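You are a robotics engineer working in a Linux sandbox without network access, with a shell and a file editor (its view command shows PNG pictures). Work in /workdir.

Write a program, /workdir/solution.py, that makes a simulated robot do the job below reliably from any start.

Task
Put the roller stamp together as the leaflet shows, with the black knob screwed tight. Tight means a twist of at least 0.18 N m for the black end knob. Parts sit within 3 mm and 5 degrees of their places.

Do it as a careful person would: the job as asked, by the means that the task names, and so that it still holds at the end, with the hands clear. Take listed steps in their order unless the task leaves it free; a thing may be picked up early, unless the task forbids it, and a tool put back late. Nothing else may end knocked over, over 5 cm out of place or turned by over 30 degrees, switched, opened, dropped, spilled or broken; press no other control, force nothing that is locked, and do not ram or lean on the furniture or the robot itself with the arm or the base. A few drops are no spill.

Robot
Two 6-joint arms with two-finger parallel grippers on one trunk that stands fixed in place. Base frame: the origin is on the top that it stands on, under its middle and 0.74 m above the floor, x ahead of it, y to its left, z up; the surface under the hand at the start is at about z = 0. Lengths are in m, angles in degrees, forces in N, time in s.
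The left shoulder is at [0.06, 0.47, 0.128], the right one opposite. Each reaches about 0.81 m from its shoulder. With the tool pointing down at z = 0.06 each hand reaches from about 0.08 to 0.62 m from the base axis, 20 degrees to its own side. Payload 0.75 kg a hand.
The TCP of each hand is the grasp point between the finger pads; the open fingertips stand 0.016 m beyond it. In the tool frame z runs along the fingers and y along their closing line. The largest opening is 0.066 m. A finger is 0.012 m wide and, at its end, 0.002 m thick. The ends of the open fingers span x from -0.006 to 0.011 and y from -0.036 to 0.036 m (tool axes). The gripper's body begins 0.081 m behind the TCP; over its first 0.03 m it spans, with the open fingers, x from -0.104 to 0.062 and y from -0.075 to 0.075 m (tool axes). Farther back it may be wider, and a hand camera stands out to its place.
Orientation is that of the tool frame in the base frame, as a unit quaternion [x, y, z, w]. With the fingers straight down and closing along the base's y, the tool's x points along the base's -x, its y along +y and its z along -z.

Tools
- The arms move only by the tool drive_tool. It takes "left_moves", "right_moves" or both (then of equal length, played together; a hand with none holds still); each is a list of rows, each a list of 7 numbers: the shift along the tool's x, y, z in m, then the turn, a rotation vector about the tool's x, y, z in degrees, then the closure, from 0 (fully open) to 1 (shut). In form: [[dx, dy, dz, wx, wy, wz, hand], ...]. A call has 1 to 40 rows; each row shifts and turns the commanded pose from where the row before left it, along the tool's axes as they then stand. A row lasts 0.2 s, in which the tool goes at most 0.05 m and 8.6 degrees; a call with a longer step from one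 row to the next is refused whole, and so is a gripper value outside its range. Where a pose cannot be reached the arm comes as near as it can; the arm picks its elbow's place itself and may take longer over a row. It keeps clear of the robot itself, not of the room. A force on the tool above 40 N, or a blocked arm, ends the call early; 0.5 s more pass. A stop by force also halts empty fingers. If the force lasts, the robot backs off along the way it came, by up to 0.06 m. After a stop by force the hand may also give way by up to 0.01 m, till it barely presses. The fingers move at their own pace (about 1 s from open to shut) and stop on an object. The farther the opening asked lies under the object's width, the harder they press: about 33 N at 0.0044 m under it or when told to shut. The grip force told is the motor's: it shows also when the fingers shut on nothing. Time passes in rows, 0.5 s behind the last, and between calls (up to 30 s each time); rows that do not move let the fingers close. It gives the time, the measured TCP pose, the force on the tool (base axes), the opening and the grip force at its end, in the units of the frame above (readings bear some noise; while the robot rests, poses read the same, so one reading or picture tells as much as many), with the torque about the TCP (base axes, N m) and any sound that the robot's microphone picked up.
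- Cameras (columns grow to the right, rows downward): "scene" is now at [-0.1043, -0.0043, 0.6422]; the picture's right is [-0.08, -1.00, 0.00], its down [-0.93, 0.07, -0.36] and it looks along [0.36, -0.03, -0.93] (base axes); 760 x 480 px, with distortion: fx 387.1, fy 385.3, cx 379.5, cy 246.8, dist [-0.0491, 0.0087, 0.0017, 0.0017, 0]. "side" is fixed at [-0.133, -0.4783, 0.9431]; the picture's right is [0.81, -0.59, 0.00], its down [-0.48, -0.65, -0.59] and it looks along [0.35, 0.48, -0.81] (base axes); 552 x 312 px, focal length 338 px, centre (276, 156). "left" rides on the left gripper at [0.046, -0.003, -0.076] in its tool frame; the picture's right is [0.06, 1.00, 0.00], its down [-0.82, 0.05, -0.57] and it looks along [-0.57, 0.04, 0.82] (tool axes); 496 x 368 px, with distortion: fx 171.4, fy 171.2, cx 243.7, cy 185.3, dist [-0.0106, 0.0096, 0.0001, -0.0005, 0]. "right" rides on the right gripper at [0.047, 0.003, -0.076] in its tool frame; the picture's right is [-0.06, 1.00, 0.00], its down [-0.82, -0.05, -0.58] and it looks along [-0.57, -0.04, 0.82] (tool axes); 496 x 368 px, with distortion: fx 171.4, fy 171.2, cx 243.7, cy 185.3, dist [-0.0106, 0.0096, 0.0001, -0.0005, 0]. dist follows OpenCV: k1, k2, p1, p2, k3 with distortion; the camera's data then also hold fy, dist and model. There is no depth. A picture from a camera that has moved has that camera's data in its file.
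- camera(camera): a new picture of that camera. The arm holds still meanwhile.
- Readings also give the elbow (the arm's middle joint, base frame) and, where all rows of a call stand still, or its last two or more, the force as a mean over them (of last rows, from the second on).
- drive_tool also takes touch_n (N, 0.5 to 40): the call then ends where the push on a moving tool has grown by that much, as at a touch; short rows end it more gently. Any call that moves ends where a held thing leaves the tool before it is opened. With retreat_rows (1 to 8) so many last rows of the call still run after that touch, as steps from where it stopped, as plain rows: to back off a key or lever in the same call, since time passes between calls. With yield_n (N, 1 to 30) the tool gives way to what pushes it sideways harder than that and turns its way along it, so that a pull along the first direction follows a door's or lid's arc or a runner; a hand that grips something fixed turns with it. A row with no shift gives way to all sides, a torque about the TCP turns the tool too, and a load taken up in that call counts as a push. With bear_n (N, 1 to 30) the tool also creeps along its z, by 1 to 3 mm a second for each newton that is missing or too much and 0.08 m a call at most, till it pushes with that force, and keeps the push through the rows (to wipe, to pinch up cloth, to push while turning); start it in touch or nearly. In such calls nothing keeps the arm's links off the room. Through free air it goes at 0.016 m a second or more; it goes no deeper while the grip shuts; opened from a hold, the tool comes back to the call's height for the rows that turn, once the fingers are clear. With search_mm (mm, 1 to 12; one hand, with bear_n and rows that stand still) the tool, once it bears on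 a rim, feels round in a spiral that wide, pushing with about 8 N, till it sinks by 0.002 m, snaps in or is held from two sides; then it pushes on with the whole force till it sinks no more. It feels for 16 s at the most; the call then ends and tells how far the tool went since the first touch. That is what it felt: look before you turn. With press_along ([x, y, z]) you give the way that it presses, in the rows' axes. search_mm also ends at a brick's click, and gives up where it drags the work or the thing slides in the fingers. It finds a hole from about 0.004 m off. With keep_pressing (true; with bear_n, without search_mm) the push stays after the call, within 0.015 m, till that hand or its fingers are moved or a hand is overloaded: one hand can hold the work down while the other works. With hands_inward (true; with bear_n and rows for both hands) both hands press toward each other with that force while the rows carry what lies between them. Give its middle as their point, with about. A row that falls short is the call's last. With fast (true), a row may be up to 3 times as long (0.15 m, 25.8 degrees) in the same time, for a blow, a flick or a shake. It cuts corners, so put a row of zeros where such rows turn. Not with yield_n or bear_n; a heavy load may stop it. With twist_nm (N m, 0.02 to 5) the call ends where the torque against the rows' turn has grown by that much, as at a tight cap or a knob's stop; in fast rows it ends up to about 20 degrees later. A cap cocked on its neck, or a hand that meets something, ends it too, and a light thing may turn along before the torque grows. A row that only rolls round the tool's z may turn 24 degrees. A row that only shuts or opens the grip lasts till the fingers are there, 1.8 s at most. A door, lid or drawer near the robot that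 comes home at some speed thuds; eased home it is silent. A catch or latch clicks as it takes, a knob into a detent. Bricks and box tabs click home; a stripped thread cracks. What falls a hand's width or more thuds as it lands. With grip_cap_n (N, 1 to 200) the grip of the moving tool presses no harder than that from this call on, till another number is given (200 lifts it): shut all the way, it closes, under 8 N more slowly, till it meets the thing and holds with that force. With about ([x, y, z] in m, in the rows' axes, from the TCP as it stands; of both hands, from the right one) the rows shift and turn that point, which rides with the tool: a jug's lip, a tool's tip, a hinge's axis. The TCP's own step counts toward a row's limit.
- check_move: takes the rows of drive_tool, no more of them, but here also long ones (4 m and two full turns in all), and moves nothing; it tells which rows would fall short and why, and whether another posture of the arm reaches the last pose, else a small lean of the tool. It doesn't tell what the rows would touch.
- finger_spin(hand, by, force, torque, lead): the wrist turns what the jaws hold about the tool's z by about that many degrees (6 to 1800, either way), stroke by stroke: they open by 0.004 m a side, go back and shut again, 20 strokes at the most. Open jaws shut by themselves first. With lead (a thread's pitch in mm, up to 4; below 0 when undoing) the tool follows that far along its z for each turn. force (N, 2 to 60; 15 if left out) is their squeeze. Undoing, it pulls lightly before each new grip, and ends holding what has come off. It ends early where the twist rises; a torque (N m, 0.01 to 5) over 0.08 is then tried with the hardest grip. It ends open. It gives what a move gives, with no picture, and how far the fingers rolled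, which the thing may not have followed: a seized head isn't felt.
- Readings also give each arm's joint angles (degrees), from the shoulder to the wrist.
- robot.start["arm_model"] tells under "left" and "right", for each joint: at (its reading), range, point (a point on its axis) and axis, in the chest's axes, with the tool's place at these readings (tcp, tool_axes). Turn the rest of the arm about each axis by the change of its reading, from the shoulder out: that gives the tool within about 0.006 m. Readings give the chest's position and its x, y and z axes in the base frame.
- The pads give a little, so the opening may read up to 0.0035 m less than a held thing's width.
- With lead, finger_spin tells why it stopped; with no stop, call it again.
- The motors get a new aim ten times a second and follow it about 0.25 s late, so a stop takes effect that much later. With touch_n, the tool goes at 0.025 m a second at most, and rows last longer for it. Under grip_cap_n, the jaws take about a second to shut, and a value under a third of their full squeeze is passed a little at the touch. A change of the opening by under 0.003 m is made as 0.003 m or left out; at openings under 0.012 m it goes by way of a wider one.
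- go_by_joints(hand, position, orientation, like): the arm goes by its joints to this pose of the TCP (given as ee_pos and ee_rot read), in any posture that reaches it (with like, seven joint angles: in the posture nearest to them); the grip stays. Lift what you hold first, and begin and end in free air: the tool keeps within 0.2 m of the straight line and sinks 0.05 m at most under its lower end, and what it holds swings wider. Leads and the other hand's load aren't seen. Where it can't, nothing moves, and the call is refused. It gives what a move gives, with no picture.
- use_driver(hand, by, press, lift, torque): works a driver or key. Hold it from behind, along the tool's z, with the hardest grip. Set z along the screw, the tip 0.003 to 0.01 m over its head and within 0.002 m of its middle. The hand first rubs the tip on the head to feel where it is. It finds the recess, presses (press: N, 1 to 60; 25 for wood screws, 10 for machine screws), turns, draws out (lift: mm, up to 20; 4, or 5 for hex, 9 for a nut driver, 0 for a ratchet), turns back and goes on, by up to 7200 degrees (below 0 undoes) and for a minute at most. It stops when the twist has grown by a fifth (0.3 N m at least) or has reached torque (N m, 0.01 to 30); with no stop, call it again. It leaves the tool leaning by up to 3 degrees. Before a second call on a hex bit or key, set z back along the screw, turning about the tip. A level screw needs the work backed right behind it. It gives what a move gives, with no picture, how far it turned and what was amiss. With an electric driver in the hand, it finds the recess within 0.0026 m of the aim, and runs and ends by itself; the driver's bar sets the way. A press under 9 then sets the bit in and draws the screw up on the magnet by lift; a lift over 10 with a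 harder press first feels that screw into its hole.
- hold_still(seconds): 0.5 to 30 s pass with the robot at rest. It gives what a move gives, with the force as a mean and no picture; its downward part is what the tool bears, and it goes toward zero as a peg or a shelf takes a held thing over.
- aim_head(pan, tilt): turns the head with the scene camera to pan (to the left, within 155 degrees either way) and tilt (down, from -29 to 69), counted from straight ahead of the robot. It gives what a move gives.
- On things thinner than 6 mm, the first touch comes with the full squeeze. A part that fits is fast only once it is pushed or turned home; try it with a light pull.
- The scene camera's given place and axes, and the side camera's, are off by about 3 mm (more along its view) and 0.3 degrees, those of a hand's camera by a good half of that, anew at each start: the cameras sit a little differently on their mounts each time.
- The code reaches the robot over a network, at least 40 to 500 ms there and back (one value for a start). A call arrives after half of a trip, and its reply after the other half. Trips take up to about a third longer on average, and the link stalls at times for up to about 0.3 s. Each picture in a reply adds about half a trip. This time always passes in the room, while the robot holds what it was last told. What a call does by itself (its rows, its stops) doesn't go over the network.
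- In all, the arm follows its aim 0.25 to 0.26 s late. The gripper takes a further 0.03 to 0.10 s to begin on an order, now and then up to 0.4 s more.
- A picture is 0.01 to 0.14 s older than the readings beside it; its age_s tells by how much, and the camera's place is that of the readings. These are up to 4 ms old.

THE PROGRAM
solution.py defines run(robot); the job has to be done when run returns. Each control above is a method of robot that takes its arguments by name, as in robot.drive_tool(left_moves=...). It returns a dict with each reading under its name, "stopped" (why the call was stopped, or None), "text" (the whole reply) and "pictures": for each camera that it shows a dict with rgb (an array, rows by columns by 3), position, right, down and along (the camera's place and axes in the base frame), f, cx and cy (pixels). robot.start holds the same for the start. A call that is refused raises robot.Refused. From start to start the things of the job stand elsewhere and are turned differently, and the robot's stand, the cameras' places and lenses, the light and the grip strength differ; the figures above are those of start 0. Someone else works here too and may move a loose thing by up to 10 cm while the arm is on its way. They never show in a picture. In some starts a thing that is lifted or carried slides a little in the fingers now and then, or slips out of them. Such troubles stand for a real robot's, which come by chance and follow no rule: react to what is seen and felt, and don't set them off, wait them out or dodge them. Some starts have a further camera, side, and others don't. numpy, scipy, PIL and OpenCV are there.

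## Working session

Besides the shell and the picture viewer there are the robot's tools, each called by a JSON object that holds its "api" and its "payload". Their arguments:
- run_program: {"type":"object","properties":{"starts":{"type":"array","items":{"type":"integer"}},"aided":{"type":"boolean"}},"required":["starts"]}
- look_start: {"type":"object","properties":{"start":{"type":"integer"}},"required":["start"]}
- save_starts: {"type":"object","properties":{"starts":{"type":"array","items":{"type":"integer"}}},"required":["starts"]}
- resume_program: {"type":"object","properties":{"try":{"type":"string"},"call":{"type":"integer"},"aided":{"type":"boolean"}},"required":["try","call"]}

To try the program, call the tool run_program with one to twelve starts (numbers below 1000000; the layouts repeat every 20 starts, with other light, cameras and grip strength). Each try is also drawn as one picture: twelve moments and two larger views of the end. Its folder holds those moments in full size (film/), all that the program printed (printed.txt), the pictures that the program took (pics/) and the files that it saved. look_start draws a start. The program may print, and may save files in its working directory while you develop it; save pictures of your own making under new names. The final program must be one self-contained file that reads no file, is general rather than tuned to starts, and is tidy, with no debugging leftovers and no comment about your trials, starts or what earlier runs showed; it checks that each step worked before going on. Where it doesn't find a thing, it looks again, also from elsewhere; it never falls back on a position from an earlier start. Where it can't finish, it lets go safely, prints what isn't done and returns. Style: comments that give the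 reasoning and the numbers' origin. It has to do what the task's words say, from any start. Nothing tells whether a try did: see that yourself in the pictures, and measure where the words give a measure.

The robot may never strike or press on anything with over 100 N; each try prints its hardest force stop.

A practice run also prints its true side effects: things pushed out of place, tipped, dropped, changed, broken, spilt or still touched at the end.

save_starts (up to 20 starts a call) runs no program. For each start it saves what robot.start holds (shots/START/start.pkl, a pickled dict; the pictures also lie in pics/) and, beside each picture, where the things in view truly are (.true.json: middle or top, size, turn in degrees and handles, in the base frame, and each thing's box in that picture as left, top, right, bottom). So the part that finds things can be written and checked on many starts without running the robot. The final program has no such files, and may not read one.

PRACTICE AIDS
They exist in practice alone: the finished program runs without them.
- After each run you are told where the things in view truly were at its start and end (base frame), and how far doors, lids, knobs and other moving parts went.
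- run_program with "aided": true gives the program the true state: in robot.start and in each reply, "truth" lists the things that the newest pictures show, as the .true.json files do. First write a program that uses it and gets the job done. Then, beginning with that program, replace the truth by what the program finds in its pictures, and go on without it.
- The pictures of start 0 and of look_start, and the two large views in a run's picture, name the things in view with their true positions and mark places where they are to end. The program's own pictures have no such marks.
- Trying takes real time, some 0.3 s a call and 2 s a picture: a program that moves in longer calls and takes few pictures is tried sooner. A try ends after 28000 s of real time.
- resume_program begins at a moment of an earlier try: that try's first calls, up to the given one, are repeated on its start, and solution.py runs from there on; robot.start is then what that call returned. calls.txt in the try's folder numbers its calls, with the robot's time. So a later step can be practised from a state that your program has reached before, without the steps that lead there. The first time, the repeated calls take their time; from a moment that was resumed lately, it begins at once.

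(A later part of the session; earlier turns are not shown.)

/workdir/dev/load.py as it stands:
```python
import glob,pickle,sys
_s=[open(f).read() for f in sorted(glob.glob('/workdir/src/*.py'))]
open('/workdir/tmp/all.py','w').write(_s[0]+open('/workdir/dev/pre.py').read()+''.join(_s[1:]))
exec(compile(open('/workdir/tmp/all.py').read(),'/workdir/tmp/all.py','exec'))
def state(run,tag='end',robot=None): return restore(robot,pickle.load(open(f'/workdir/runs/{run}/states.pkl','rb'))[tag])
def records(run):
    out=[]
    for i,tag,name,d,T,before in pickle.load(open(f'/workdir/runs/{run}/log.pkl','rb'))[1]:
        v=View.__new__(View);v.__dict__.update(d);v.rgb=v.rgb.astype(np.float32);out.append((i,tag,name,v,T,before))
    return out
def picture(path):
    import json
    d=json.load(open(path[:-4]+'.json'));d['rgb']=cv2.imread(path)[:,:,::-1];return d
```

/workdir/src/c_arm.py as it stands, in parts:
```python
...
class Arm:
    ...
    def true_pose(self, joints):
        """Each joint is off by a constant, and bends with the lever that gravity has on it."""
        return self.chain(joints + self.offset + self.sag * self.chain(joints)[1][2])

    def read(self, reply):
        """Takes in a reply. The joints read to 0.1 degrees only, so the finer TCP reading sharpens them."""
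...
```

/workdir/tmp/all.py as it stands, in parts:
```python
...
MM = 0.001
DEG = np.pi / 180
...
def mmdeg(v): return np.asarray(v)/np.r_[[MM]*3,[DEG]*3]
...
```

```bash
cd /workdir && ls -la --time-style=full-iso runs/029*/printed.txt; for r in runs/029_*; do echo == $r; grep -nE "Mishap|Looking|Done|Not done|SOUND|####|felt|tight|grip:|calibrated" $r/printed.txt | uniq -f1 | cut -c1-150; done
```

```text
-rw-r--r-- 1 agent agent 34923 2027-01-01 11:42:04.035225120 +0000 runs/029_start11/printed.txt
-rw-r--r-- 1 agent agent 33945 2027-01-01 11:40:41.627221645 +0000 runs/029_start14/printed.txt
-rw-r--r-- 1 agent agent 31963 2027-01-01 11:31:17.367197845 +0000 runs/029_start16/printed.txt
-rw-r--r-- 1 agent agent 38370 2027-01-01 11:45:05.495232774 +0000 runs/029_start19/printed.txt
== runs/029_start11
24:calibrated left 9 0.047 [ 1.38 -0.22  0.17 -3.62 -1.85 -3.96] [-0.   -0.86  0.39 -1.2  -0.59 -0.  ]
40:calibrated right 8 0.039 [ 0.28  0.24 -0.54  0.77 -2.67  0.46] [-0.   -0.16 -0.17  0.08  0.05  0.  ]
41:#### mark step 0 call 44 time 92.2
53:   grip: cost 0.07 tilt 0 open 0.0494 in hand 0
62:#### mark step 1 call 72 time 133.2
66:   grip: cost 0.87 tilt 16 open 0.058800000000000005 in hand 0
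73:#### mark put teal wheel 2 call 97 time 167.6
93:#### mark step 3 call 129 time 202.4
99:   grip: cost 0.47 tilt 1 open 0.0412 in hand 0
106:#### mark put first spacer 4 call 148 time 230.1
125:#### mark step 5 call 174 time 265.7
129:   grip: cost 0.74 tilt 1 open 0.058800000000000005 in hand 0
136:#### mark put yellow wheel 6 call 194 time 298.1
154:#### mark step 7 call 221 time 323.9
159:   grip: cost 2.22 tilt 11 open 0.0412 in hand 30
166:#### mark put second spacer 8 call 247 time 368.4
168:#### mark step 9 call 255 time 380.6
173:   grip: cost 0.50 tilt 1 open 0.0412 in hand 0
180:#### mark put second spacer 10 call 279 time 408.6
198:#### mark step 11 call 307 time 436.1
202:   grip: cost 0.69 tilt 0 open 0.058800000000000005 in hand 0
209:#### mark put pink wheel 12 call 327 time 466.7
226:#### mark step 13 call 356 time 496.2
230:   grip: cost 2.52 tilt 19 open 0.0388 in hand 0
237:#### mark put side plate 14 call 377 time 528.9
255:#### mark step 15 call 403 time 555.9
259:   grip: cost 0.17 tilt 3 open 0.0388 in hand 0
267:#### mark put knob 16 call 421 time 578.7
272:   felt [ 0.1  3.4 71.   0.4 -0.1] [2.8, 4.5, 10.9]
281:#### mark step 17 call 439 time 601.8
325:   tight: friction 0.10 [0.   0.   0.06 0.05 0.13 0.2  0.33 0.3 ] [-0.05, 0.05, -0.14] 0.0239
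330:Done: the stamp is together, and the knob took 0.28 N m.
331:#### mark end call 603 time 866.9
== runs/029_start14
24:calibrated left 9 0.027 [ 0.08  0.12 -0.48  1.1  -1.46  2.16] [ 0.   -0.28 -0.17  0.43 -0.34 -0.  ]
40:calibrated right 8 0.05 [ 1.06  0.14  0.01 -3.75 -0.53 -1.09] [ 0.   -0.69 -0.31 -1.25 -0.52 -0.  ]
41:#### mark step 0 call 44 time 93.3
45:   grip: cost 0.74 tilt 0 open 0.058800000000000005 in hand 0
52:#### mark put teal wheel 1 call 64 time 119.1
72:#### mark step 2 call 99 time 157.8
77:   grip: cost 1.30 tilt 0 open 0.0412 in hand 0
84:#### mark put first spacer 3 call 122 time 189.0
103:#### mark step 4 call 145 time 217.1
108:   grip: cost 0.65 tilt 0 open 0.058800000000000005 in hand 0
115:#### mark put yellow wheel 5 call 173 time 253.8
134:#### mark step 6 call 203 time 285.8
139:   grip: cost 0.56 tilt 34 open 0.0412 in hand 0
146:#### mark put second spacer 7 call 225 time 331.0
166:#### mark step 8 call 257 time 360.9
170:   grip: cost 0.72 tilt 0 open 0.058800000000000005 in hand 0
177:#### mark put pink wheel 9 call 279 time 396.0
200:#### mark step 10 call 324 time 444.1
205:   grip: cost 1.20 tilt 10 open 0.044800000000000006 in hand 0
212:#### mark put side plate 11 call 357 time 500.0
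240:#### mark step 12 call 410 time 554.8
244:   grip: cost 0.28 tilt 1 open 0.0388 in hand 0
252:#### mark put knob 13 call 429 time 578.1
257:   felt [-0.4  4.8 72.4  0.1  0. ] [0.3, 0.9, 10.8]
269:#### mark step 14 call 456 time 609.1
313:   tight: friction 0.07 [0.   0.   0.24 0.25 0.28 0.28] [-0.12, 0.09, -0.16] 0.0241
318:Done: the stamp is together, and the knob took 0.27 N m.
319:#### mark end call 612 time 870.2
== runs/029_start16
24:calibrated left 9 0.038 [-0.56 -0.21 -0.15  1.88 -1.26 -5.45] [-0.   -0.49 -0.08  0.33 -0.12 -0.  ]
40:calibrated right 9 0.041 [-0.73 -0.18 -0.16  0.6   1.77  0.16] [-0.   -0.02 -0.38 -1.04 -0.22 -0.  ]
41:#### mark step 0 call 44 time 88.0
44:   grip: cost 0.07 tilt 0 open 0.0494 in hand 0
53:#### mark step 1 call 71 time 121.6
58:   grip: cost 0.69 tilt 0 open 0.058800000000000005 in hand 0
65:#### mark put teal wheel 2 call 91 time 146.8
89:#### mark step 3 call 129 time 185.3
94:   grip: cost 0.64 tilt 1 open 0.0412 in hand 0
101:#### mark put first spacer 4 call 147 time 211.3
123:#### mark step 5 call 188 time 258.1
128:   grip: cost 0.70 tilt 0 open 0.058800000000000005 in hand 0
131:Mishap: the yellow wheel is no longer where it was.
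138:#### mark step 6 call 206 time 286.9
142:   grip: cost 0.64 tilt 0 open 0.058800000000000005 in hand 0
149:#### mark put yellow wheel 7 call 226 time 312.7
172:#### mark step 8 call 265 time 351.8
187:   grip: cost 1.94 tilt 18 open 0.0412 in hand 23
194:#### mark put second spacer 9 call 304 time 413.5
195:Mishap: the right hand finds no room near [ 0.21 -0.01  0.05].
202:#### mark step 10 call 318 time 430.1
206:   grip: cost 0.73 tilt 1 open 0.0412 in hand 0
213:#### mark put second spacer 11 call 334 time 454.3
237:#### mark step 12 call 376 time 500.1
241:   grip: cost 0.66 tilt 1 open 0.058800000000000005 in hand 0
248:#### mark put pink wheel 13 call 396 time 532.8
265:#### mark step 14 call 424 time 557.0
269:   grip: cost 1.71 tilt 12 open 0.044800000000000006 in hand 0
276:#### mark put side plate 15 call 446 time 594.1
290:#### mark step 16 call 476 time 618.4
294:   grip: cost 2.66 tilt 38 open 0.0388 in hand 52
302:#### mark put knob 17 call 497 time 641.8
305:#### mark step 18 call 517 time 688.7
308:Mishap: the right hand has no free way to [ 0.36 -0.47  0.22].
320:Not done: still to go on, in this order: knob.
321:#### mark end call 553 time 854.0
== runs/029_start19
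24:calibrated left 10 0.039 [ 0.5   0.45 -0.77 -3.71  1.69 -1.7 ] [-0.   -0.26 -0.5  -0.31 -0.57  0.  ]
40:calibrated right 7 0.039 [ 0.9   0.69 -0.89 -1.6  -1.18  2.35] [-0.    0.08  0.13  0.1   0.04 -0.  ]
41:#### mark step 0 call 44 time 99.9
44:   grip: cost 0.07 tilt 0 open 0.0494 in hand 0
53:#### mark step 1 call 73 time 137.3
57:   grip: cost 0.74 tilt 0 open 0.058800000000000005 in hand 0
64:#### mark put teal wheel 2 call 98 time 169.8
89:#### mark step 3 call 140 time 216.2
94:   grip: cost 0.68 tilt 1 open 0.0412 in hand 0
101:#### mark put first spacer 4 call 162 time 250.2
120:#### mark step 5 call 190 time 291.0
125:   grip: cost 0.70 tilt 1 open 0.058800000000000005 in hand 0
132:#### mark put yellow wheel 6 call 210 time 325.9
153:#### mark step 7 call 247 time 367.0
157:   grip: cost 0.20 tilt 29 open 0.0412 in hand 0
164:#### mark put second spacer 8 call 268 time 400.8
165:Mishap: the right hand finds no room near [0.22 0.01 0.05].
172:#### mark step 9 call 282 time 424.8
177:   grip: cost 0.63 tilt 1 open 0.0412 in hand 0
183:Mishap: the right hand can't reach [ 0.21 -0.18  0.05].
190:#### mark step 10 call 315 time 476.5
195:   grip: cost 0.69 tilt 1 open 0.0412 in hand 0
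202:#### mark put second spacer 11 call 335 time 508.5
219:#### mark step 12 call 360 time 545.3
223:   grip: cost 0.63 tilt 2 open 0.058800000000000005 in hand 0
230:#### mark put pink wheel 13 call 381 time 575.1
250:#### mark step 14 call 418 time 613.9
254:   grip: cost 1.21 tilt 9 open 0.044800000000000006 in hand 0
261:#### mark put side plate 15 call 436 time 644.1
275:#### mark step 16 call 458 time 667.2
279:   grip: cost 2.05 tilt 25 open 0.0388 in hand 23
287:#### mark put knob 17 call 479 time 699.5
290:#### mark step 18 call 487 time 714.4
294:   grip: cost 0.29 tilt 1 open 0.0388 in hand 0
302:#### mark put knob 19 call 503 time 738.3
307:   felt [-0.4  3.7 71.8  0.5 -0.2] [2.9, 4.0, 11.9]
316:#### mark step 20 call 529 time 768.4
360:   tight: friction 0.09 [0.   0.   0.23 0.27 0.28 0.28] [0.0, 0.11, -0.12] 0.0244
365:Done: the stamp is together, and the knob took 0.28 N m.
366:#### mark end call 698 time 1062.0
```

View /workdir/runs/029_start16/film.png

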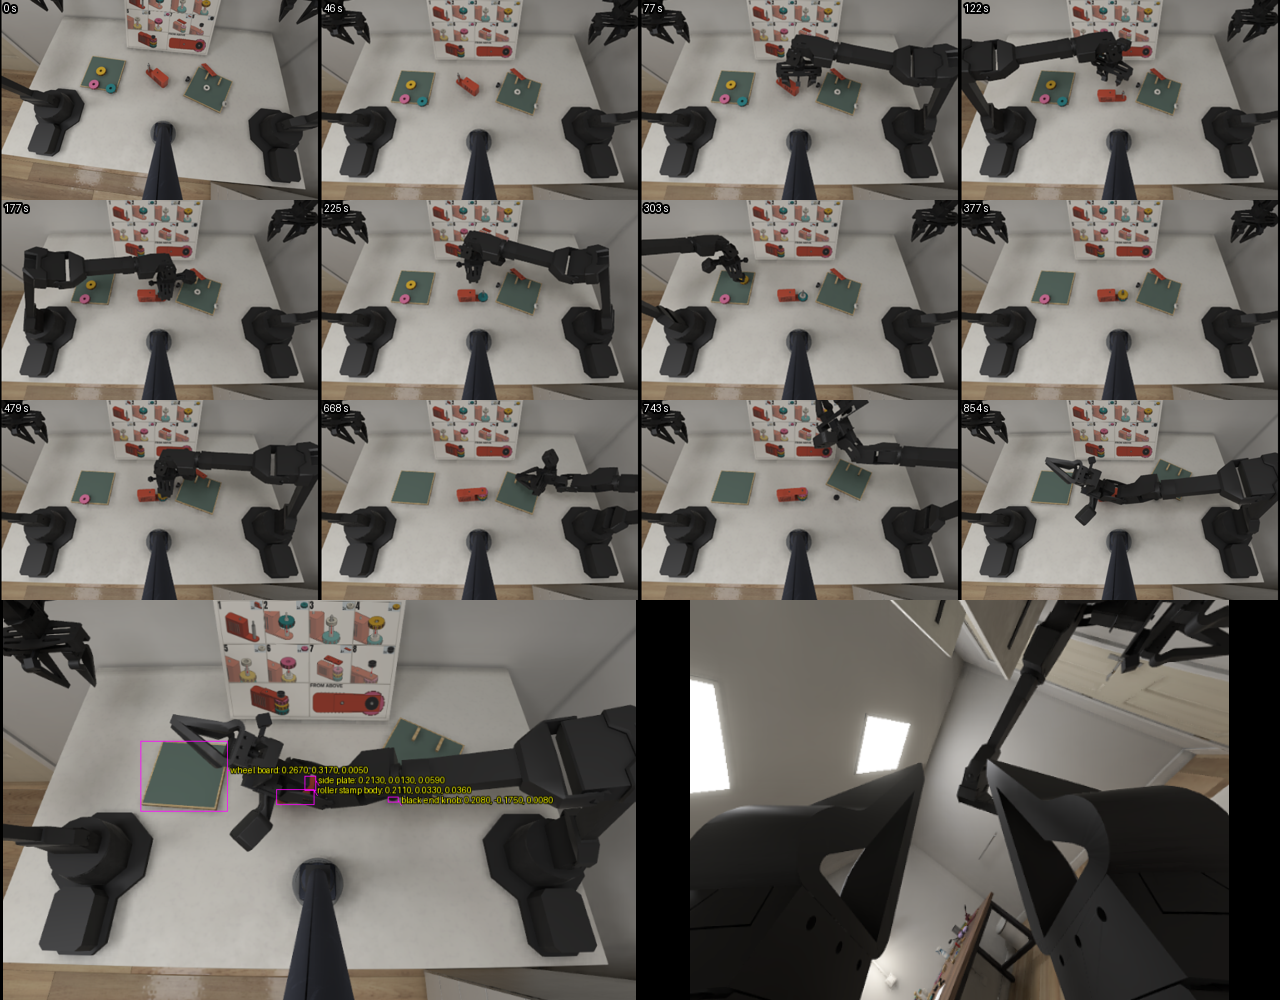

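```bash
cd /workdir && cat > dev/lg.py <<'E'
exec(open('/workdir/dev/load.py').read())
run,t0,t1=sys.argv[1],float(sys.argv[2]),float(sys.argv[3])
L,_=pickle.load(open(f'/workdir/runs/{run}/log.pkl','rb'))
job=state(run,'end')
np.set_printoptions(precision=1)
for l in L:
    if t0<l['t']<t1:
        arm=getattr(job,l['side'])
        print(round(l['t']),l['side'][0],int(l['free']),'n',l['n'],(arm.true_pose(l['q'])[0][:3,3]/MM).round(0),'err',mmdeg(l['err']).round(1),'F',l['F'],'q',(l['q']/DEG).round(0),'dq',((l['q']-l['last'])/DEG).round(1),'bias',(l['centre']/DEG).round(1))
E
python dev/lg.py 029_start16 630 760; sed -n 495,530p runs/029_start16/calls.txt | cut -c1-250
```

```text
633 r 1 n 13 [282. -69.  39.] err [ 0.1  1.  -1.6  0.7  1.   0.2] F [-8.6, -14.1, 0.4] q [ 62.  58.  41.  -1. 118.  -4.] dq [-0.3  0.3 -0.3  0.8 -0.1 -0.7] bias [-0.4 -0.5 -0.6  1.6  0.1 -1.2]
634 r 1 n 2 [277. -79.  26.] err [-0.6 -1.3 -2.  -0.2  0.3  0.1] F [7.0, 13.2, -2.5] q [ 63.  54.  50.  -3. 112.  -2.] dq [-0.   0.   0.5  0.1 -0.2 -0.2] bias [-0.1 -0.8 -0.4  0.8  0.3 -0.5]
635 r 1 n 1 [278. -77.  31.] err [ 1.2  0.6  2.5  0.  -0.4 -0.1] F [-1.7, -4.4, -3.6] q [ 63.  54.  49.  -3. 112.  -2.] dq [-0.  -0.1 -0.5 -0.2  0.3  0.2] bias [-0.1 -0.8 -0.7  0.7  0.4 -0.3]
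635 r 1 n 1 [278. -77.  29.] err [ 0.3  0.7  0.3  0.2 -0.2 -0.1] F [3.3, 6.9, 1.0] q [ 63.  54.  50.  -3. 112.  -2.] dq [ 0.  -0.  -0.1  0.  -0.1  0.2] bias [-0.1 -0.8 -0.5  0.8  0.2 -0.4]
636 r 1 n 2 [274. -85.  18.] err [ 0.2 -0.8 -1.6 -0.5  0.4 -0. ] F [8.0, 14.6, -1.7] q [ 63.  52.  55.  -4. 108.  -2.] dq [-0.1  0.5 -0.4  0.1  0.5 -0.1] bias [-0.1 -0.8 -0.4  0.8  0.3 -0.5]
637 r 1 n 1 [274. -85.  18.] err [ 0.2 -1.  -1.2 -0.3 -0.  -0.2] F [7.1, 13.9, -2.1] q [ 63.  52.  55.  -4. 108.  -1.] dq [-0.1  0.1  0.1 -0.   0.   0.2] bias [-0.  -1.1 -0.2  0.8 -0.  -0.5]
638 r 1 n 1 [274. -84.  20.] err [0.3 0.3 0.5 0.4 0.1 0. ] F [0.4, -2.1, -4.1] q [ 63.  52.  55.  -4. 108.  -2.] dq [-0.1 -0.2  0.2  0.1 -0.3 -0.2] bias [ 0.  -1.1 -0.2  0.8 -0.  -0.5]
639 r 1 n 1 [274. -84.  20.] err [-0.3  0.5 -0.7  0.3 -0.1  0.2] F [-3.5, -5.3, 0.2] q [ 63.  52.  55.  -4. 108.  -2.] dq [ 0.1 -0.2  0.3  0.  -0.5 -0.1] bias [ 0.1 -1.  -0.3  0.7  0.1 -0.5]
642 r 1 n 4 [274. -84.  46.] err [ 0.2 -0.1 -0.8  0.1 -0.1  0. ] F [-1.3, -1.0, -4.7] q [ 63.  50.  54.  -4. 111.  -2.] dq [ 0.  -0.1  0.3 -0.1 -0.4  0. ] bias [ 0.  -0.9 -0.5  0.7  0.3 -0.4]
644 r 1 n 2 [274. -84. 115.] err [ 0.3  0.1  0.4  0.  -0.   0.1] F [-1.2, -0.5, -4.1] q [ 63.  47.  46.  -5. 122.  -3.] dq [-0.   0.  -0.1 -0.1  0.1 -0.1] bias [ 0.  -0.9 -0.6  0.8  0.5 -0.4]
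648 r 1 n 19 [ 232. -198.  119.] err [-0.3 -1.5  4.1  0.2 -1.  -0.4] F [2.7, 5.9, 0.2] q [ 57. -24. 149.   9.   8. -12.] dq [ 0.7 -1.1  0.3 -7.7 -0.2  7.8] bias [ 0.  -0.9 -0.6  0.8  0.5 -0.3]
650 r 1 n 5 [ 235. -202.   88.] err [ 2.8 -5.1 33.7 -2.1 -1.3 -2.3] F [0.4, 1.4, 1.6] q [ 59. -19. 151. -27.   2.  24.] dq [ 2.  -8.1 -3.  -7.4 13.   9. ] bias [-0.7  0.2 -0.8  8.4  0.7 -8.1]
650 r 1 n 3 [ 236. -202.   87.] err [ 3.4 -5.4 32.9 -2.3 -1.6 -2.3] F [-1.3, 2.4, 2.6] q [ 59. -19. 151. -32.   2.  30.] dq [  2.   -7.9  -3.  -12.9  12.9  14.3] bias [ -2.5   7.9   2.1  15.5 -11.7 -16.6]
651 r 1 n 7 [ 236. -202.   86.] err [ 3.1 -5.5 31.5 -2.3 -1.4 -2.5] F [-0.3, 1.9, 2.8] q [ 59. -19. 151. -34.   2.  31.] dq [  2.   -7.7  -2.9 -14.4  12.8  16.1] bias [ -3.9  13.5   4.2  24.3 -20.9 -26.4]
652 r 1 n 7 [ 234. -201.   85.] err [ 1.  -4.7 31.1 -1.7 -1.1 -2.3] F [1.1, 1.5, 0.4] q [ 59. -19. 152. -35.   1.  33.] dq [  2.2  -7.8  -2.5 -15.6  12.1  17.7] bias [ -5.1  18.    5.8  32.5 -28.3 -35.5]
653 r 1 n 8 [ 232. -201.   85.] err [-0.6 -4.1 30.7 -1.7 -1.  -2.2] F [0.2, 1.8, 1.4] q [ 59. -19. 152. -35.   1.  34.] dq [  2.6  -7.7  -2.5 -16.2  12.1  18.5] bias [ -6.4  22.3   7.2  41.1 -35.1 -45.3]
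654 r 1 n 6 [ 231. -199.   86.] err [-1.6 -2.7 31.4 -1.3 -0.9 -2.1] F [0.1, 1.5, 1.4] q [ 59. -19. 152. -35.   1.  34.] dq [  2.7  -7.8  -2.5 -16.1  11.7  18.6] bias [ -7.7  26.4   8.6  49.5 -41.5 -54.9]
660 r 1 n 32 [ 231. -191.   89.] err [-1.7  4.7 54.3  5.1 -0.5  1.5] F [3.0, 3.2, -1.5] q [  58.  -18.  154.  163.    4. -164.] dq [  -1.6  -12.    -1.6  154.8   20.5 -155.6] bias [ -9.1  30.3   9.8  57.6 -47.4 -64.3]
669 r 1 n 79 [ 239. -171.  134.] err [ 6.5 24.7 99.9 18.2 -1.3 -3.1] F [-1.9, -0.9, -5.2] q [  59.  -21.  153.  176.   12. -169.] dq [  -0.4  -14.9   -2.6  168.6   28.  -160.7] bias [ -7.5  42.2  11.4 -96.9 -67.9  91. ]
679 r 1 n 105 [ 300. -178.   32.] err [ 67.1  18.3  -2.    4.4  22.8 -46.9] F [-7.3, -2.3, 17.6] q [ 58.   4. 134. -47.  16.  94.] dq [ -1.6   9.4 -20.9 -54.9  32.9 102.7] bias [  -7.1   54.7   13.5 -234.   -91.3  221.9]
685 r 0 n 89 [ 219. -181.   64.] err [-13.9  15.4  36.6   4.8  37.8 -18. ] F [-3.9, -4.7, 0.3] q [ 51.  -9. 143.  52.  22. -22.] dq [ -9.1  -5.4 -12.3  45.2  41.  -14.9] bias [  -7.1   54.7   13.5 -234.   -91.3  221.9]
689 r 0 n 11 [ 275. -180.  281.] err [ 59.2  14.9 196.8  79.3  -2.   -8.7] F [0.6, -1.0, 3.6] q [ 34.  -7. 149. 140.  84. -88.] dq [-15.    7.7   5.3  94.9  56.2 -71.5] bias [  -7.1   54.7   13.5 -234.   -91.3  221.9]
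691 r 1 n 38 [ 314. -291.  389.] err [ 118.9 -125.5  274.1  -75.8 -155.3   24.7] F [-3.4, -2.6, -1.4] q [ 34.   0. 140. 175. 121. -58.] dq [-33.2   0.8  26.8 175.7  55.5  26. ] bias [  -7.1   54.7   13.5 -234.   -91.3  221.9]
696 r 1 n 56 [-103. -177.  288.] err [-297.9  -12.3  172.6   45.5  103.9   -3.5] F [0.8, -6.2, -0.5] q [  90.   -9.  148.  124.   90. -135.] dq [ 23.5  -8.1  34.4 124.5  24.2 -50.6] bias [  26.1   53.9  -13.2 -409.5 -146.7  195.9]
701 r 1 n 24 [ 228. -266.  153.] err [  33.4 -101.2   38.1   30.4   19.1  -82.9] F [-2.7, -4.6, -3.1] q [ 34. -32. 140.  29.  50. -46.] dq [-32.8 -31.1  26.8  29.8 -15.8  38.2] bias [   2.9   61.9  -47.2 -532.2 -170.6  245.8]
705 r 1 n 15 [231. -46. 199.] err [ 36.5 119.   84.1  28.4 -60.  -27.8] F [0.5, -9.4, -1.2] q [ 92.  12. 103. -71.  71.   1.] dq [ 25.   12.9 -10.2 -70.8   5.1  85.2] bias [  35.4   92.6  -73.7 -561.6 -155.   208. ]
708 r 1 n 17 [ 82. -55. 252.] err [-113.   110.1  136.8   60.7  -11.7   54.5] F [0.9, 6.9, 2.3] q [  73.  -16.  121.   58.   35. -175.] dq [  6.6 -15.2   8.1  58.8 -31.  -90.6] bias [  10.6   79.8  -63.7 -491.5 -160.   123.7]
713 r 1 n 19 [ 425. -148.  187.] err [229.8  16.7  71.9  53.  -35.4 -69.3] F [-4.9, -6.7, -0.3] q [ 54.   2. 115. -76.  29.  37.] dq [-12.9   2.5   2.4 -75.5 -36.7 121.4] bias [   4.    94.9  -71.7 -550.1 -129.1  214.1]
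718 r 1 n 23 [241.  53. 375.] err [ 45.7 217.9 264.4  81.  -78.   29.8] F [-2.8, -4.6, -0.2] q [  73.    6.  107. -176.   42.   48.] dq [   6.1    6.1   -6.8 -174.9  -23.4  132.6] bias [  16.9   92.4  -74.1 -474.8  -92.5   93. ]
725 r 1 n 30 [ 306. -106.  454.] err [111.2  59.5 344.  114.1 -66.6 -29.3] F [2.9, 8.5, 0.5] q [  69.   -7.  117. -151.   67.   81.] dq [   1.8   -6.4    3.6 -150.7    1.6  165.1] bias [  10.9   86.3  -67.4 -302.   -69.3  -38.1]
731 r 1 n 30 [362. -62. 395.] err [167.  102.7 284.1  98.2 -68.4 -20.6] F [-0.3, 1.3, 2.7] q [  62.    2.  113. -157.   56.   77.] dq [  -4.9    2.2   -0.5 -156.1   -8.9  161.2] bias [   9.2   92.2  -70.8 -160.1  -70.8 -193.6]
737 r 1 n 27 [315. -54. 426.] err [119.7 111.6 315.2  98.  -78.3 -15.1] F [2.9, 8.2, 0.0] q [  69.    1.  112. -153.   62.   63.] dq [   2.2    0.9   -1.5 -152.6   -2.6  147.5] bias [  13.1   90.5  -70.4  -35.8  -63.7 -321.8]
743 r 1 n 27 [317. -61. 430.] err [121.7 104.1 319.9 103.1 -72.5 -15.1] F [3.1, 7.8, 0.0] q [  67.   -1.  114. -158.   60.   72.] dq [  -0.2   -1.     0.2 -157.6   -4.5  156.6] bias [  11.3   89.8  -69.1   91.1  -61.6 -444.4]
746 r 1 n 28 [121. 154. 363.] err [-74.  319.4 252.9 105.1 -62.9  26. ] F [-0.1, -11.1, 0.9] q [  86.   25.   88. -175.   52.   61.] dq [  19.6   24.8  -25.6 -174.7  -13.5  145.6] bias [  11.4   90.6  -69.2  212.   -58.1 -564.6]
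495 640.4 s drive_tool
496 641.8 s drive_tool
497 641.9 s camera
498 643.5 s drive_tool
499 648.0 s drive_tool
500 649.5 s drive_tool
501 650.3 s drive_tool
502 651.1 s drive_tool
503 652.0 s drive_tool
504 652.7 s drive_tool
505 653.5 s drive_tool
506 653.6 s camera
507 659.5 s drive_tool
508 668.1 s drive_tool
509 668.9 s drive_tool
510 669.7 s drive_tool
511 673.7 s drive_tool
512 679.3 s drive_tool
513 680.9 s drive_tool
514 682.4 s drive_tool
515 684.8 s drive_tool
516 685.9 s drive_tool
517 688.7 s drive_tool
518 691.1 s drive_tool
519 692.2 s drive_tool
520 695.9 s drive_tool
521 701.3 s drive_tool
522 704.9 s drive_tool
523 708.5 s drive_tool
524 712.9 s drive_tool
525 718.0 s drive_tool
526 724.6 s drive_tool
527 731.2 s drive_tool
528 737.2 s drive_tool
529 743.2 s drive_tool
530 745.8 s drive_tool
```

```bash
cd /workdir && sed -n 172,213p runs/029_start16/printed.txt | cut -c1-200; echo; sed -n 153,202p runs/029_start19/printed.txt | cut -c1-200; python dev/lg.py 029_start19 385 480
```

```text
#### mark step 8 call 265 time 351.8
   find second spacer [(0.87, [264.0, -85.0])]
  [72] first second spacer score 0.23 n 66 at [283.39 -87.48  14.76] tilt 86.0 | err [ 71.39 -70.48  -5.24] true tilt 0
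  [73] second second spacer score 0.11 n 223 at [283.69 -88.86  15.74] tilt 85.5 | err [ 71.69 -71.86  -4.26] true tilt 0
   find body 1.17 (array([211.5, -15.5]), np.float64(-90.00000000000001))
   find second spacer [(0.97, [284.0, -89.0]), (0.74, [162.0, -257.0]), (0.58, [261.0, -79.0])]
   find pink wheel [(0.91, [200.0, 344.0])]
   find side plate [(0.84, [335.0, -187.0])]
   find knob [(0.81, [270.0, -89.0]), (0.52, [95.0, -364.0]), (0.44, [134.0, 554.0])]
   find second spacer [(0.97, [284.0, -89.0]), (0.74, [162.0, -257.0]), (0.58, [261.0, -79.0])]
   find second spacer [(0.84, [264.0, -85.0]), (0.4, [282.0, -101.0])]
  [74] first second spacer score 0.16 n 112 at [264.36 -88.64  14.22] tilt 62.1 | err [ 52.36 -71.64  -5.78] true tilt 0
   find second spacer [(1.36, [158.0, -263.0])]
  [75] first second spacer score 0.66 n 110 at [ 160.36 -263.04   11.74] tilt 39.9 | err [-3.64 -0.04 -0.26] true tilt 40
  [76] second second spacer score 0.59 n 221 at [ 160.33 -262.63   11.73] tilt 40.1 | err [-3.67  0.37 -0.27] true tilt 40
   grip: cost 1.94 tilt 18 open 0.0412 in hand 23
   grip: cost 1.94 tilt 18 open 0.0412 in hand 23
  [77] approach second spacer score 0.63 n 305 at [ 160.63 -262.91   11.76] tilt 40.1 | err [-3.37  0.09 -0.24] true tilt 40 | moved [ 0.3  -0.29  0.03 -0.01 -0.09 -0.07] | 0.74
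  [78] approach second spacer score 0.65 n 279 at [ 160.73 -262.71   11.88] tilt 40.4 | err [-3.27  0.29 -0.12] true tilt 40 | moved [ 0.1   0.21  0.13  0.17 -0.28 -0.16] | 0.7
  [79] approach second spacer score 0.64 n 252 at [ 160.28 -263.2    10.76] tilt 38.7 | err [-2.72  0.8  -0.24] true tilt 33 | moved [-0.45 -0.49 -1.12 -2.18 -0.64 -1.23] | 0.68
   closed: width 26.9 force 30.4
  [80] held  score 0.37 n 90 at [ 4.66  0.09 13.83] tilt 163.4 | moved [1.66 0.09 0.33 0.38 5.93 0.05]
#### mark put second spacer 9 call 304 time 413.5
Mishap: the right hand finds no room near [ 0.21 -0.01  0.05].
  [81] held  score 0.44 n 99 at [ 4.36  0.09 14.22] tilt 165.7 | moved [-0.3   0.    0.38  0.05  2.25  0.01]
   find body 1.17 (array([211.5, -15.5]), np.float64(-90.00000000000001))
   find second spacer [(1.6, [239.0, -187.0]), (0.96, [284.0, -88.0]), (0.52, [261.0, -79.0])]
   find pink wheel [(0.9, [200.0, 344.0])]
   find side plate [(0.93, [342.0, -191.0])]
   find knob [(0.77, [269.0, -89.0]), (0.51, [95.0, -364.0]), (0.44, [134.0, 554.0])]
#### mark step 10 call 318 time 430.1
   find second spacer [(1.76, [233.0, -193.0])]
  [82] first second spacer score 0.86 n 90 at [ 235.64 -192.95   12.79] tilt 1.7 | err [-3.36 -0.95 -0.21] true tilt 0
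  [83] second second spacer score 0.77 n 203 at [ 235.57 -193.02   13.2 ] tilt 0.8 | err [-3.43 -1.02  0.2 ] true tilt 0
   grip: cost 0.73 tilt 1 open 0.0412 in hand 0
   grip: cost 0.73 tilt 1 open 0.0412 in hand 0
  [84] approach second spacer score 0.74 n 313 at [ 235.8  -193.09   13.07] tilt 0.7 | err [-3.2  -1.09  0.07] true tilt 0 | moved [ 0.23 -0.08 -0.12 -0.02  0.08  0.  ] | 0.67
  [85] approach second spacer score 0.67 n 325 at [ 235.55 -192.96   13.08] tilt 0.8 | err [-3.45 -0.96  0.08] true tilt 0 | moved [-0.25  0.14  0.   -0.12  0.39  0.01] | 0.62
  [86] approach second spacer score 0.64 n 322 at [ 235.46 -193.1    13.4 ] tilt 0.4 | err [-3.54 -1.1   0.4 ] true tilt 0 | moved [-0.08 -0.14  0.33 -0.23 -0.21 -0.  ] | 0.64
   closed: width 25.8 force 29.9
  [87] held  score 0.39 n 108 at [ 2.43 -0.04 13.22] tilt 179.8 | moved [-0.57 -0.04 -0.28  0.07 -0.24  0.  ]
#### mark put second spacer 11 call 334 time 454.3

#### mark step 7 call 247 time 367.0
   find second spacer [(1.26, [320.0, -259.0])]
  [66] first second spacer score 0.47 n 109 at [ 319.97 -255.75    9.39] tilt 28.7 | err [ 5.97  2.25 -0.61] true tilt 27
  [67] second second spacer score 0.47 n 217 at [ 319.38 -255.45   10.07] tilt 29.4 | err [5.38 2.55 0.07] true tilt 27
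   grip: cost 0.20 tilt 29 open 0.0412 in hand 0
   grip: cost 0.20 tilt 29 open 0.0412 in hand 0
  [68] approach second spacer score 0.47 n 325 at [ 319.79 -255.2     9.71] tilt 28.6 | err [ 5.79  2.8  -0.29] true tilt 27 | moved [ 0.41  0.26 -0.36 -0.23 -0.74 -0.12] | 0.49
  [69] approach second spacer score 0.48 n 321 at [ 319.65 -255.03    9.41] tilt 28.6 | err [ 5.65  2.97 -0.59] true tilt 27 | moved [-0.14  0.16 -0.3  -0.04 -0.    0.02] | 0.49
  [70] approach second spacer score 0.50 n 321 at [ 320.03 -255.23    9.69] tilt 27.9 | err [ 6.03  2.77 -0.31] true tilt 27 | moved [ 0.38 -0.2   0.28 -0.66 -0.39  0.18] | 0.5
   closed: width 26.9 force 25.8
  [71] held  score 0.55 n 107 at [ 3.74 -0.1  12.21] tilt 179.7 | moved [ 0.74 -0.1  -1.29  0.2   0.14 -0.  ]
#### mark put second spacer 8 call 268 time 400.8
Mishap: the right hand finds no room near [0.22 0.01 0.05].
  [72] held  score 0.51 n 107 at [ 3.91 -0.06 12.23] tilt 178.9 | moved [ 0.17  0.03  0.03 -0.46  0.94  0.  ]
   find body 1.19 (array([216.,   1.]), np.float64(-90.00000000000001))
   find second spacer [(1.57, [206.0, -179.0]), (0.47, [18.0, 367.0]), (0.45, [117.0, -281.0])]
   find pink wheel [(0.93, [149.0, 308.0])]
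   find side plate [(0.86, [260.0, -103.0])]
   find knob [(0.88, [120.0, -278.0]), (0.49, [23.0, -367.0]), (0.44, [93.0, -365.0])]
#### mark step 9 call 282 time 424.8
   find second spacer [(1.7, [207.0, -181.0])]
  [73] first second spacer score 0.79 n 93 at [ 208.97 -181.18   12.57] tilt 3.2 | err [ 4.97  1.82 -0.43] true tilt 0
  [74] second second spacer score 0.68 n 205 at [ 208.05 -180.78   13.6 ] tilt 1.2 | err [4.05 2.22 0.6 ] true tilt 0
  [75] neighbour side plate score 0.63 n 103 at [ 263.47 -102.57   13.18] tilt 8.7 | err [ 6.47  2.43 -1.82] true tilt 8 yaw err 0.2
   grip: cost 0.63 tilt 1 open 0.0412 in hand 0
   grip: cost 0.63 tilt 1 open 0.0412 in hand 0
  [76] approach second spacer score 0.65 n 315 at [ 208.09 -181.03   13.29] tilt 0.7 | err [4.09 1.97 0.29] true tilt 0 | moved [ 0.05 -0.24 -0.3  -0.47  0.29  0.  ] | 0.58
  [77] approach second spacer score 0.57 n 321 at [ 207.89 -181.12   13.06] tilt 0.4 | err [3.89 1.88 0.06] true tilt 0 | moved [-0.21 -0.09 -0.24 -0.34  0.47  0.  ] | 0.51
  [78] approach second spacer score 0.54 n 321 at [ 208.16 -181.13   13.27] tilt 0.6 | err [4.16 1.87 0.27] true tilt 0 | moved [ 0.28 -0.01  0.22  0.22 -0.16 -0.  ] | 0.53
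   closed: width 26.9 force 26.1
Mishap: the right hand can't reach [ 0.21 -0.18  0.05].
  [79] held  score 0.32 n 108 at [ 3.93 -0.05 13.55] tilt 178.8 | moved [ 0.93 -0.05  0.05  0.66  1.05 -0.  ]
   find body 1.19 (array([216.,   1.]), np.float64(-90.00000000000001))
   find second spacer [(1.56, [204.0, -179.0]), (0.52, [18.0, 367.0]), (0.41, [117.0, -281.0])]
   find pink wheel [(0.93, [149.0, 308.0])]
   find side plate [(0.86, [260.0, -103.0])]
   find knob [(0.87, [120.0, -278.0]), (0.49, [23.0, -367.0]), (0.44, [93.0, -365.0])]
#### mark step 10 call 315 time 476.5
   find second spacer [(1.73, [206.0, -179.0])]
  [80] first second spacer score 0.79 n 94 at [ 208.01 -180.63   12.5 ] tilt 4.0 | err [ 5.01  1.37 -0.5 ] true tilt 0
  [81] second second spacer score 0.67 n 210 at [ 207.07 -180.51   13.43] tilt 1.0 | err [4.07 1.49 0.43] true tilt 0
  [82] neighbour side plate score 0.63 n 107 at [ 263.66 -102.41   13.2 ] tilt 8.8 | err [ 6.66  2.59 -1.8 ] true tilt 8 yaw err 0.7
   grip: cost 0.69 tilt 1 open 0.0412 in hand 0
   grip: cost 0.69 tilt 1 open 0.0412 in hand 0
  [83] approach second spacer score 0.64 n 317 at [ 207.1  -180.59   13.2 ] tilt 1.0 | err [4.1  1.41 0.2 ] true tilt 0 | moved [ 0.03 -0.08 -0.22 -0.04  0.16  0.  ] | 0.57
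  [84] approach second spacer score 0.56 n 322 at [ 206.99 -180.74   12.95] tilt 0.7 | err [ 3.99  1.26 -0.05] true tilt 0 | moved [-0.11 -0.15 -0.26 -0.49  0.41  0.01] | 0.49
  [85] approach second spacer score 0.52 n 321 at [ 207.15 -180.75   12.95] tilt 0.7 | err [ 4.15  1.25 -0.05] true tilt 0 | moved [ 0.17 -0.01  0.    0.07 -0.07 -0.  ] | 0.5
   closed: width 26.0 force 26.4
  [86] held  score 0.29 n 107 at [ 3.19 -0.11 13.61] tilt 179.5 | moved [ 0.19 -0.11  0.11  0.45 -0.21  0.  ]
#### mark put second spacer 11 call 335 time 508.5
390 r 1 n 10 [ 335. -266.   48.] err [ 0.7 -0.9  0.3 -0.   0.1  0.3] F [1.1, 1.0, 3.2] q [  22.   16.  110.   27.   75. -138.] dq [-0.1  0.2 -0.3 -0.2  0.4 -0.3] bias [-0.2  0.   0.2  0.2 -0.2 -0.5]
392 r 1 n 3 [ 328. -260.   34.] err [-0.1  0.3  0.9  0.  -0.1  0.3] F [1.1, 0.0, 2.8] q [  23.   17.  112.   27.   71. -138.] dq [ 0.1 -0.1 -0.1 -0.1  0.1 -0.1] bias [-0.  -0.1  0.4  0.4 -0.5 -0.2]
393 r 1 n 2 [ 322. -258.   22.] err [-0.5 -1.2 -0.5  0.2  0.  -0.1] F [1.4, 0.5, 2.9] q [  24.   18.  114.   28.   68. -139.] dq [-0.2 -0.1  0.3  0.2 -0.1 -0.4] bias [-0.1 -0.   0.5  0.4 -0.6 -0.2]
394 r 1 n 1 [ 322. -257.   22.] err [-0.7  0.  -0.8 -0.2  0.  -0.1] F [-6.1, -3.7, 1.0] q [  24.   18.  114.   28.   68. -138.] dq [ 0.1  0.   0.1 -0.1 -0.2  0.3] bias [ 0.1  0.   0.3  0.3 -0.5  0. ]
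395 r 1 n 1 [ 323. -256.   23.] err [ 0.3  1.1  0.1  0.   0.  -0.1] F [-5.3, -1.5, 0.0] q [  24.   18.  113.   28.   69. -138.] dq [ 0.1  0.1 -0.1  0.1  0.   0.1] bias [-0.   0.   0.2  0.3 -0.4 -0.1]
396 r 1 n 1 [ 324. -257.   23.] err [ 1.1 -0.   0.5 -0.  -0.2 -0.1] F [7.4, 3.6, -2.5] q [  24.   18.  113.   28.   68. -138.] dq [-0.  -0.1 -0.1 -0.1 -0.1  0.1] bias [-0.1 -0.   0.3  0.3 -0.4 -0.1]
397 r 1 n 1 [ 323. -257.   23.] err [ 0.1 -0.1  0.   0.  -0.1 -0.2] F [1.0, 1.4, 2.7] q [  24.   18.  114.   28.   68. -138.] dq [-0.  -0.1  0.1  0.1 -0.2  0. ] bias [-0.   0.   0.3  0.3 -0.4 -0.2]
401 r 1 n 4 [ 322. -257.   47.] err [-0.6  0.2 -0.2  0.1  0.1 -0.2] F [-0.4, 0.1, -5.3] q [  24.   15.  112.   28.   72. -136.] dq [-0.1 -0.   0.2  0.3 -0.1 -0. ] bias [-0.   0.1  0.3  0.3 -0.3 -0.2]
405 r 1 n 2 [ 324. -256.  114.] err [ 0.8  0.7 -1.  -0.  -0.   0. ] F [-0.6, -1.8, -4.9] q [  24.    8.  107.   26.   83. -131.] dq [ 0.1  0.3 -0.2 -0.  -0.1  0. ] bias [ 0.   0.1  0.2  0.1 -0.3 -0.2]
407 r 1 n 6 [ 205. -183.  116.] err [-0.  -1.3  0.9 -0.3 -0.2 -0. ] F [5.4, 6.0, 0.2] q [  59.   -1.  114.    8.   73. -125.] dq [ 0.1 -0.2  0.  -0.3  0.3  0.2] bias [-0.  -0.1  0.3  0.2 -0.2 -0.2]
409 r 1 n 3 [ 205. -183.   53.] err [-0.3 -1.8  0.5 -0.4 -0.   0.3] F [0.4, 2.5, 3.5] q [  59.    5.  120.    8.   61. -127.] dq [ 0.  -0.1  0.  -0.3  0.5 -0. ] bias [-0.1  0.   0.3  0.4 -0.4 -0.5]
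411 r 1 n 3 [ 206. -182.   31.] err [ 1.6 -0.4 -1.1  0.1 -0.2 -0.2] F [0.9, 1.3, 4.0] q [  59.    7.  121.    9.   56. -127.] dq [-0.2  0.1  0.1 -0.1 -0.4  0.1] bias [-0.1  0.1  0.3  0.7 -0.8 -0.4]
412 r 0 n 3 [ 206. -182.   27.] err [ 1.5 -0.3  1.8  0.  -0.2 -0.2] F [0.6, -2.8, 10.4] q [  59.    8.  122.    9.   56. -127.] dq [-0.2 -0.2 -0.1 -0.2  0.2  0.2] bias [ 0.   0.1  0.2  0.8 -0.5 -0.5]
416 r 0 n 3 [ 208. -181.   51.] err [-1.1 -0.  -0.9  0.2 -0.  -0. ] F [-0.6, -0.8, -5.1] q [  58.    5.  120.    8.   60. -127.] dq [ 0.1 -0.1  0.4  0.1 -0.4 -0. ] bias [ 0.   0.1  0.2  0.8 -0.5 -0.5]
417 r 1 n 3 [ 208. -181.  113.] err [ 0.1  0.8 -1.7  0.2 -0.  -0.3] F [0.5, -0.3, -5.0] q [  58.   -1.  114.    8.   72. -125.] dq [ 0.   0.1  0.2  0.1 -0.5  0.2] bias [ 0.   0.1  0.2  0.8 -0.5 -0.5]
425 r 1 n 35 [ 359. -467.  219.] err [-1.   2.9 -0.8  1.   0.5  0.7] F [-6.1, 0.2, -4.5] q [ -1. -12. 105.   3.  89.  -3.] dq [-0.1  0.1  0.   1.   0.3 -0.8] bias [ 0.  -0.  -0.   0.7 -0.1 -0.6]
431 r 1 n 11 [ 218. -160.  115.] err [ 1.2 -0.1  0.2 -0.5 -1.   0.1] F [-3.3, -6.7, -0.8] q [ 63.   1. 111.   0.  70.   2.] dq [ 0.5  0.1 -0.2 -1.2  0.1  0.8] bias [ 0.1 -0.2 -0.  -0.3 -0.4  0.2]
432 r 1 n 2 [ 219. -159.   73.] err [ 1.9  0.6  1.1  0.1  0.1 -0.2] F [-0.6, 1.0, 3.5] q [ 62.   5. 115.   2.  62.   1.] dq [-0.3  0.1 -0.3  0.2  0.2 -0.2] bias [-0.3 -0.3  0.1  0.9 -0.5 -0.6]
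439 r 1 n 27 [ 201. -186.   65.] err [ 1.4  0.7  0.3  0.1 -0.3 -0.4] F [-4.3, -4.8, -0.6] q [  58.    8.  114.    9.   73. -156.] dq [-0.1  0.  -0.1 -0.1 -0.1  0.4] bias [-0.1 -0.3  0.4  0.7 -0.6 -0.5]
445 r 1 n 6 [ 206. -184.   55.] err [-0.1 -0.4  0.3  0.   0.3  0.2] F [4.1, 6.9, -1.5] q [  62.    1.  124.    2.   55. -173.] dq [-0.2 -0.1 -0.   0.3  0.2 -0.6] bias [-0.  -0.3  0.5  0.9 -0.5 -0.8]
446 r 1 n 3 [ 206. -185.   38.] err [ 0.1 -1.2 -1.1 -0.2 -0.  -0.2] F [-0.3, 0.5, 3.5] q [  62.    4.  125.    2.   53. -172.] dq [-0.   0.1  0.2 -0.2 -0.1  0.3] bias [ 0.1 -0.3  0.5  0.6 -0.6 -0.3]
448 r 1 n 1 [ 206. -184.   40.] err [-0.2 -0.3  1.2  0.1 -0.1  0.3] F [0.2, 0.9, -4.1] q [  62.    3.  125.    2.   53. -173.] dq [ 0.  -0.3  0.1 -0.   0.  -0.3] bias [ 0.1 -0.3  0.4  0.7 -0.6 -0.5]
449 r 1 n 2 [ 205. -184.   26.] err [-0.8 -0.2 -0.6  0.  -0.   0.1] F [0.7, 0.7, 2.7] q [  62.    5.  125.    2.   51. -173.] dq [ 0.1 -0.   0.2 -0.  -0.2  0.1] bias [ 0.1 -0.2  0.4  0.8 -0.6 -0.4]
450 r 1 n 1 [ 205. -184.   26.] err [-0.8 -0.3 -0.9  0.  -0.   0. ] F [-2.8, -5.2, 0.2] q [  62.    6.  125.    2.   51. -173.] dq [ 0.1  0.   0.2 -0.  -0.2  0.1] bias [ 0.  -0.1  0.3  0.8 -0.5 -0.4]
451 r 1 n 1 [ 207. -183.   27.] err [ 0.5  0.7  0.4  0.1 -0.1 -0.1] F [-3.1, -5.2, -0.3] q [  62.    6.  125.    2.   51. -173.] dq [-0.   0.  -0.1 -0.   0.   0.1] bias [-0.  -0.1  0.1  0.8 -0.4 -0.5]
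452 r 1 n 1 [ 206. -184.   26.] err [-0.5 -0.7 -0.8 -0.1  0.2  0.1] F [0.7, 4.1, 3.2] q [  62.    6.  125.    2.   51. -173.] dq [-0.1  0.1  0.1  0.2 -0.  -0.2] bias [-0.  -0.2  0.2  0.8 -0.4 -0.5]
453 r 1 n 1 [ 206. -184.   27.] err [ 0.3 -0.9  0.6 -0.  -0.2 -0.1] F [0.6, -0.9, -4.4] q [  62.    5.  125.    2.   51. -173.] dq [-0.  -0.2  0.2 -0.2  0.   0.2] bias [ 0.  -0.2  0.1  0.7 -0.4 -0.4]
454 r 1 n 1 [ 207. -183.   27.] err [ 0.8  0.2 -0.   0.  -0.2  0. ] F [-2.7, -5.6, 0.7] q [  62.    6.  125.    2.   51. -173.] dq [-0.   0.  -0.1 -0.2 -0.1  0.1] bias [ 0.  -0.1  0.1  0.8 -0.4 -0.5]
455 r 1 n 1 [ 207. -183.   26.] err [ 0.3  0.8 -0.7  0.1 -0.   0.2] F [2.4, 7.2, -3.0] q [  62.    6.  125.    2.   50. -173.] dq [-0.   0.2 -0.1  0.  -0.2 -0.2] bias [ 0.  -0.1  0.1  0.9 -0.3 -0.6]
456 r 1 n 1 [ 206. -184.   27.] err [ 0.1 -0.3 -0.1  0.1 -0.   0.2] F [3.9, 7.2, -2.5] q [  62.    5.  125.    2.   50. -173.] dq [-0.1 -0.1  0.1  0.  -0.1 -0.2] bias [ 0.  -0.2  0.1  0.9 -0.2 -0.5]
462 r 1 n 5 [ 205. -183.   53.] err [ 0.8  0.1  1.2 -0.2  0.1  0.1] F [0.9, -1.3, -5.3] q [  62.    3.  123.    2.   56. -149.] dq [-0.2  0.1 -0.4  0.1  0.5 -0.3] bias [ 0.1 -0.1  0.1  0.9 -0.2 -0.3]
464 r 1 n 3 [ 205. -183.   31.] err [ 0.7  0.  -0.4  0.1 -0.  -0.2] F [1.3, -0.2, 3.7] q [  62.    5.  124.    1.   52. -149.] dq [-0.1  0.1  0.  -0.  -0.2  0.1] bias [ 0.2 -0.2  0.4  0.8 -0.7 -0.1]
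465 r 0 n 3 [ 204. -183.   27.] err [ 0.2  0.   2.  -0.  -0.  -0.1] F [1.5, -0.4, 9.4] q [  63.    6.  125.    1.   51. -149.] dq [-0.  -0.2 -0.2 -0.1  0.4  0.1] bias [ 0.3 -0.2  0.4  0.8 -0.6 -0.2]
469 r 0 n 3 [ 203. -183.   52.] err [-0.7  0.3  0.1  0.1 -0.1  0.2] F [0.8, -1.0, -4.2] q [  63.    2.  123.    1.   56. -149.] dq [ 0.2 -0.1  0.1 -0.1 -0.1 -0. ] bias [ 0.3 -0.2  0.4  0.8 -0.6 -0.2]
470 r 1 n 3 [ 201. -182.  114.] err [-2.   0.4 -0.7  0.2  0.2 -0. ] F [0.0, -0.2, -5.5] q [  63.   -4.  117.    2.   68. -149.] dq [ 0.2 -0.1  0.3  0.3 -0.3  0.1] bias [ 0.3 -0.2  0.4  0.8 -0.6 -0.2]
476 r 1 n 26 [ 361. -467.  220.] err [ 0.4  3.  -0.5  0.8  0.1  0.6] F [-7.1, 1.8, -4.4] q [ -1. -12. 105.   2.  89.  -3.] dq [ 0.   0.2 -0.1  0.8  0.1 -0.6] bias [ 0.1 -0.2  0.2  0.6 -0.3 -0.2]
```

```bash
cd /workdir && cat > dev/t12.py <<'E'
import pickle,glob,numpy as np
np.set_printoptions(precision=1,suppress=True,linewidth=200)
D=np.pi/180
for run in sorted(glob.glob('runs/02[2489]*')):
    L,_=pickle.load(open(f'{run}/log.pkl','rb'))
    if '029_start16' in run: L=[l for l in L if l['t']<649]
    q=np.array([l['last'] for l in L])/D;e=np.array([l['q']-l['last'] for l in L if l['free']])/D;b=np.array([l['centre'] for l in L])/D
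    print(run,'min',q.min(0).round(),'max',q.max(0).round(),'maxerr',np.abs(e).max(0),'bias',np.abs(b).max(0))
    for l in L:
        if l['last'][4]<22*D or l['last'][2]>152*D: print('    ',round(l['t']),(l['last']/D).round(),(l['q']-l['last'])/D,l['n'])
E
python dev/t12.py
```

```text
Traceback (most recent call last):
  File "/workdir/dev/t12.py", line 8, in <module>
    print(run,'min',q.min(0).round(),'max',q.max(0).round(),'maxerr',np.abs(e).max(0),'bias',np.abs(b).max(0))
                    ~~~~~^^^
ValueError: zero-size array to reduction operation minimum which has no identity
```

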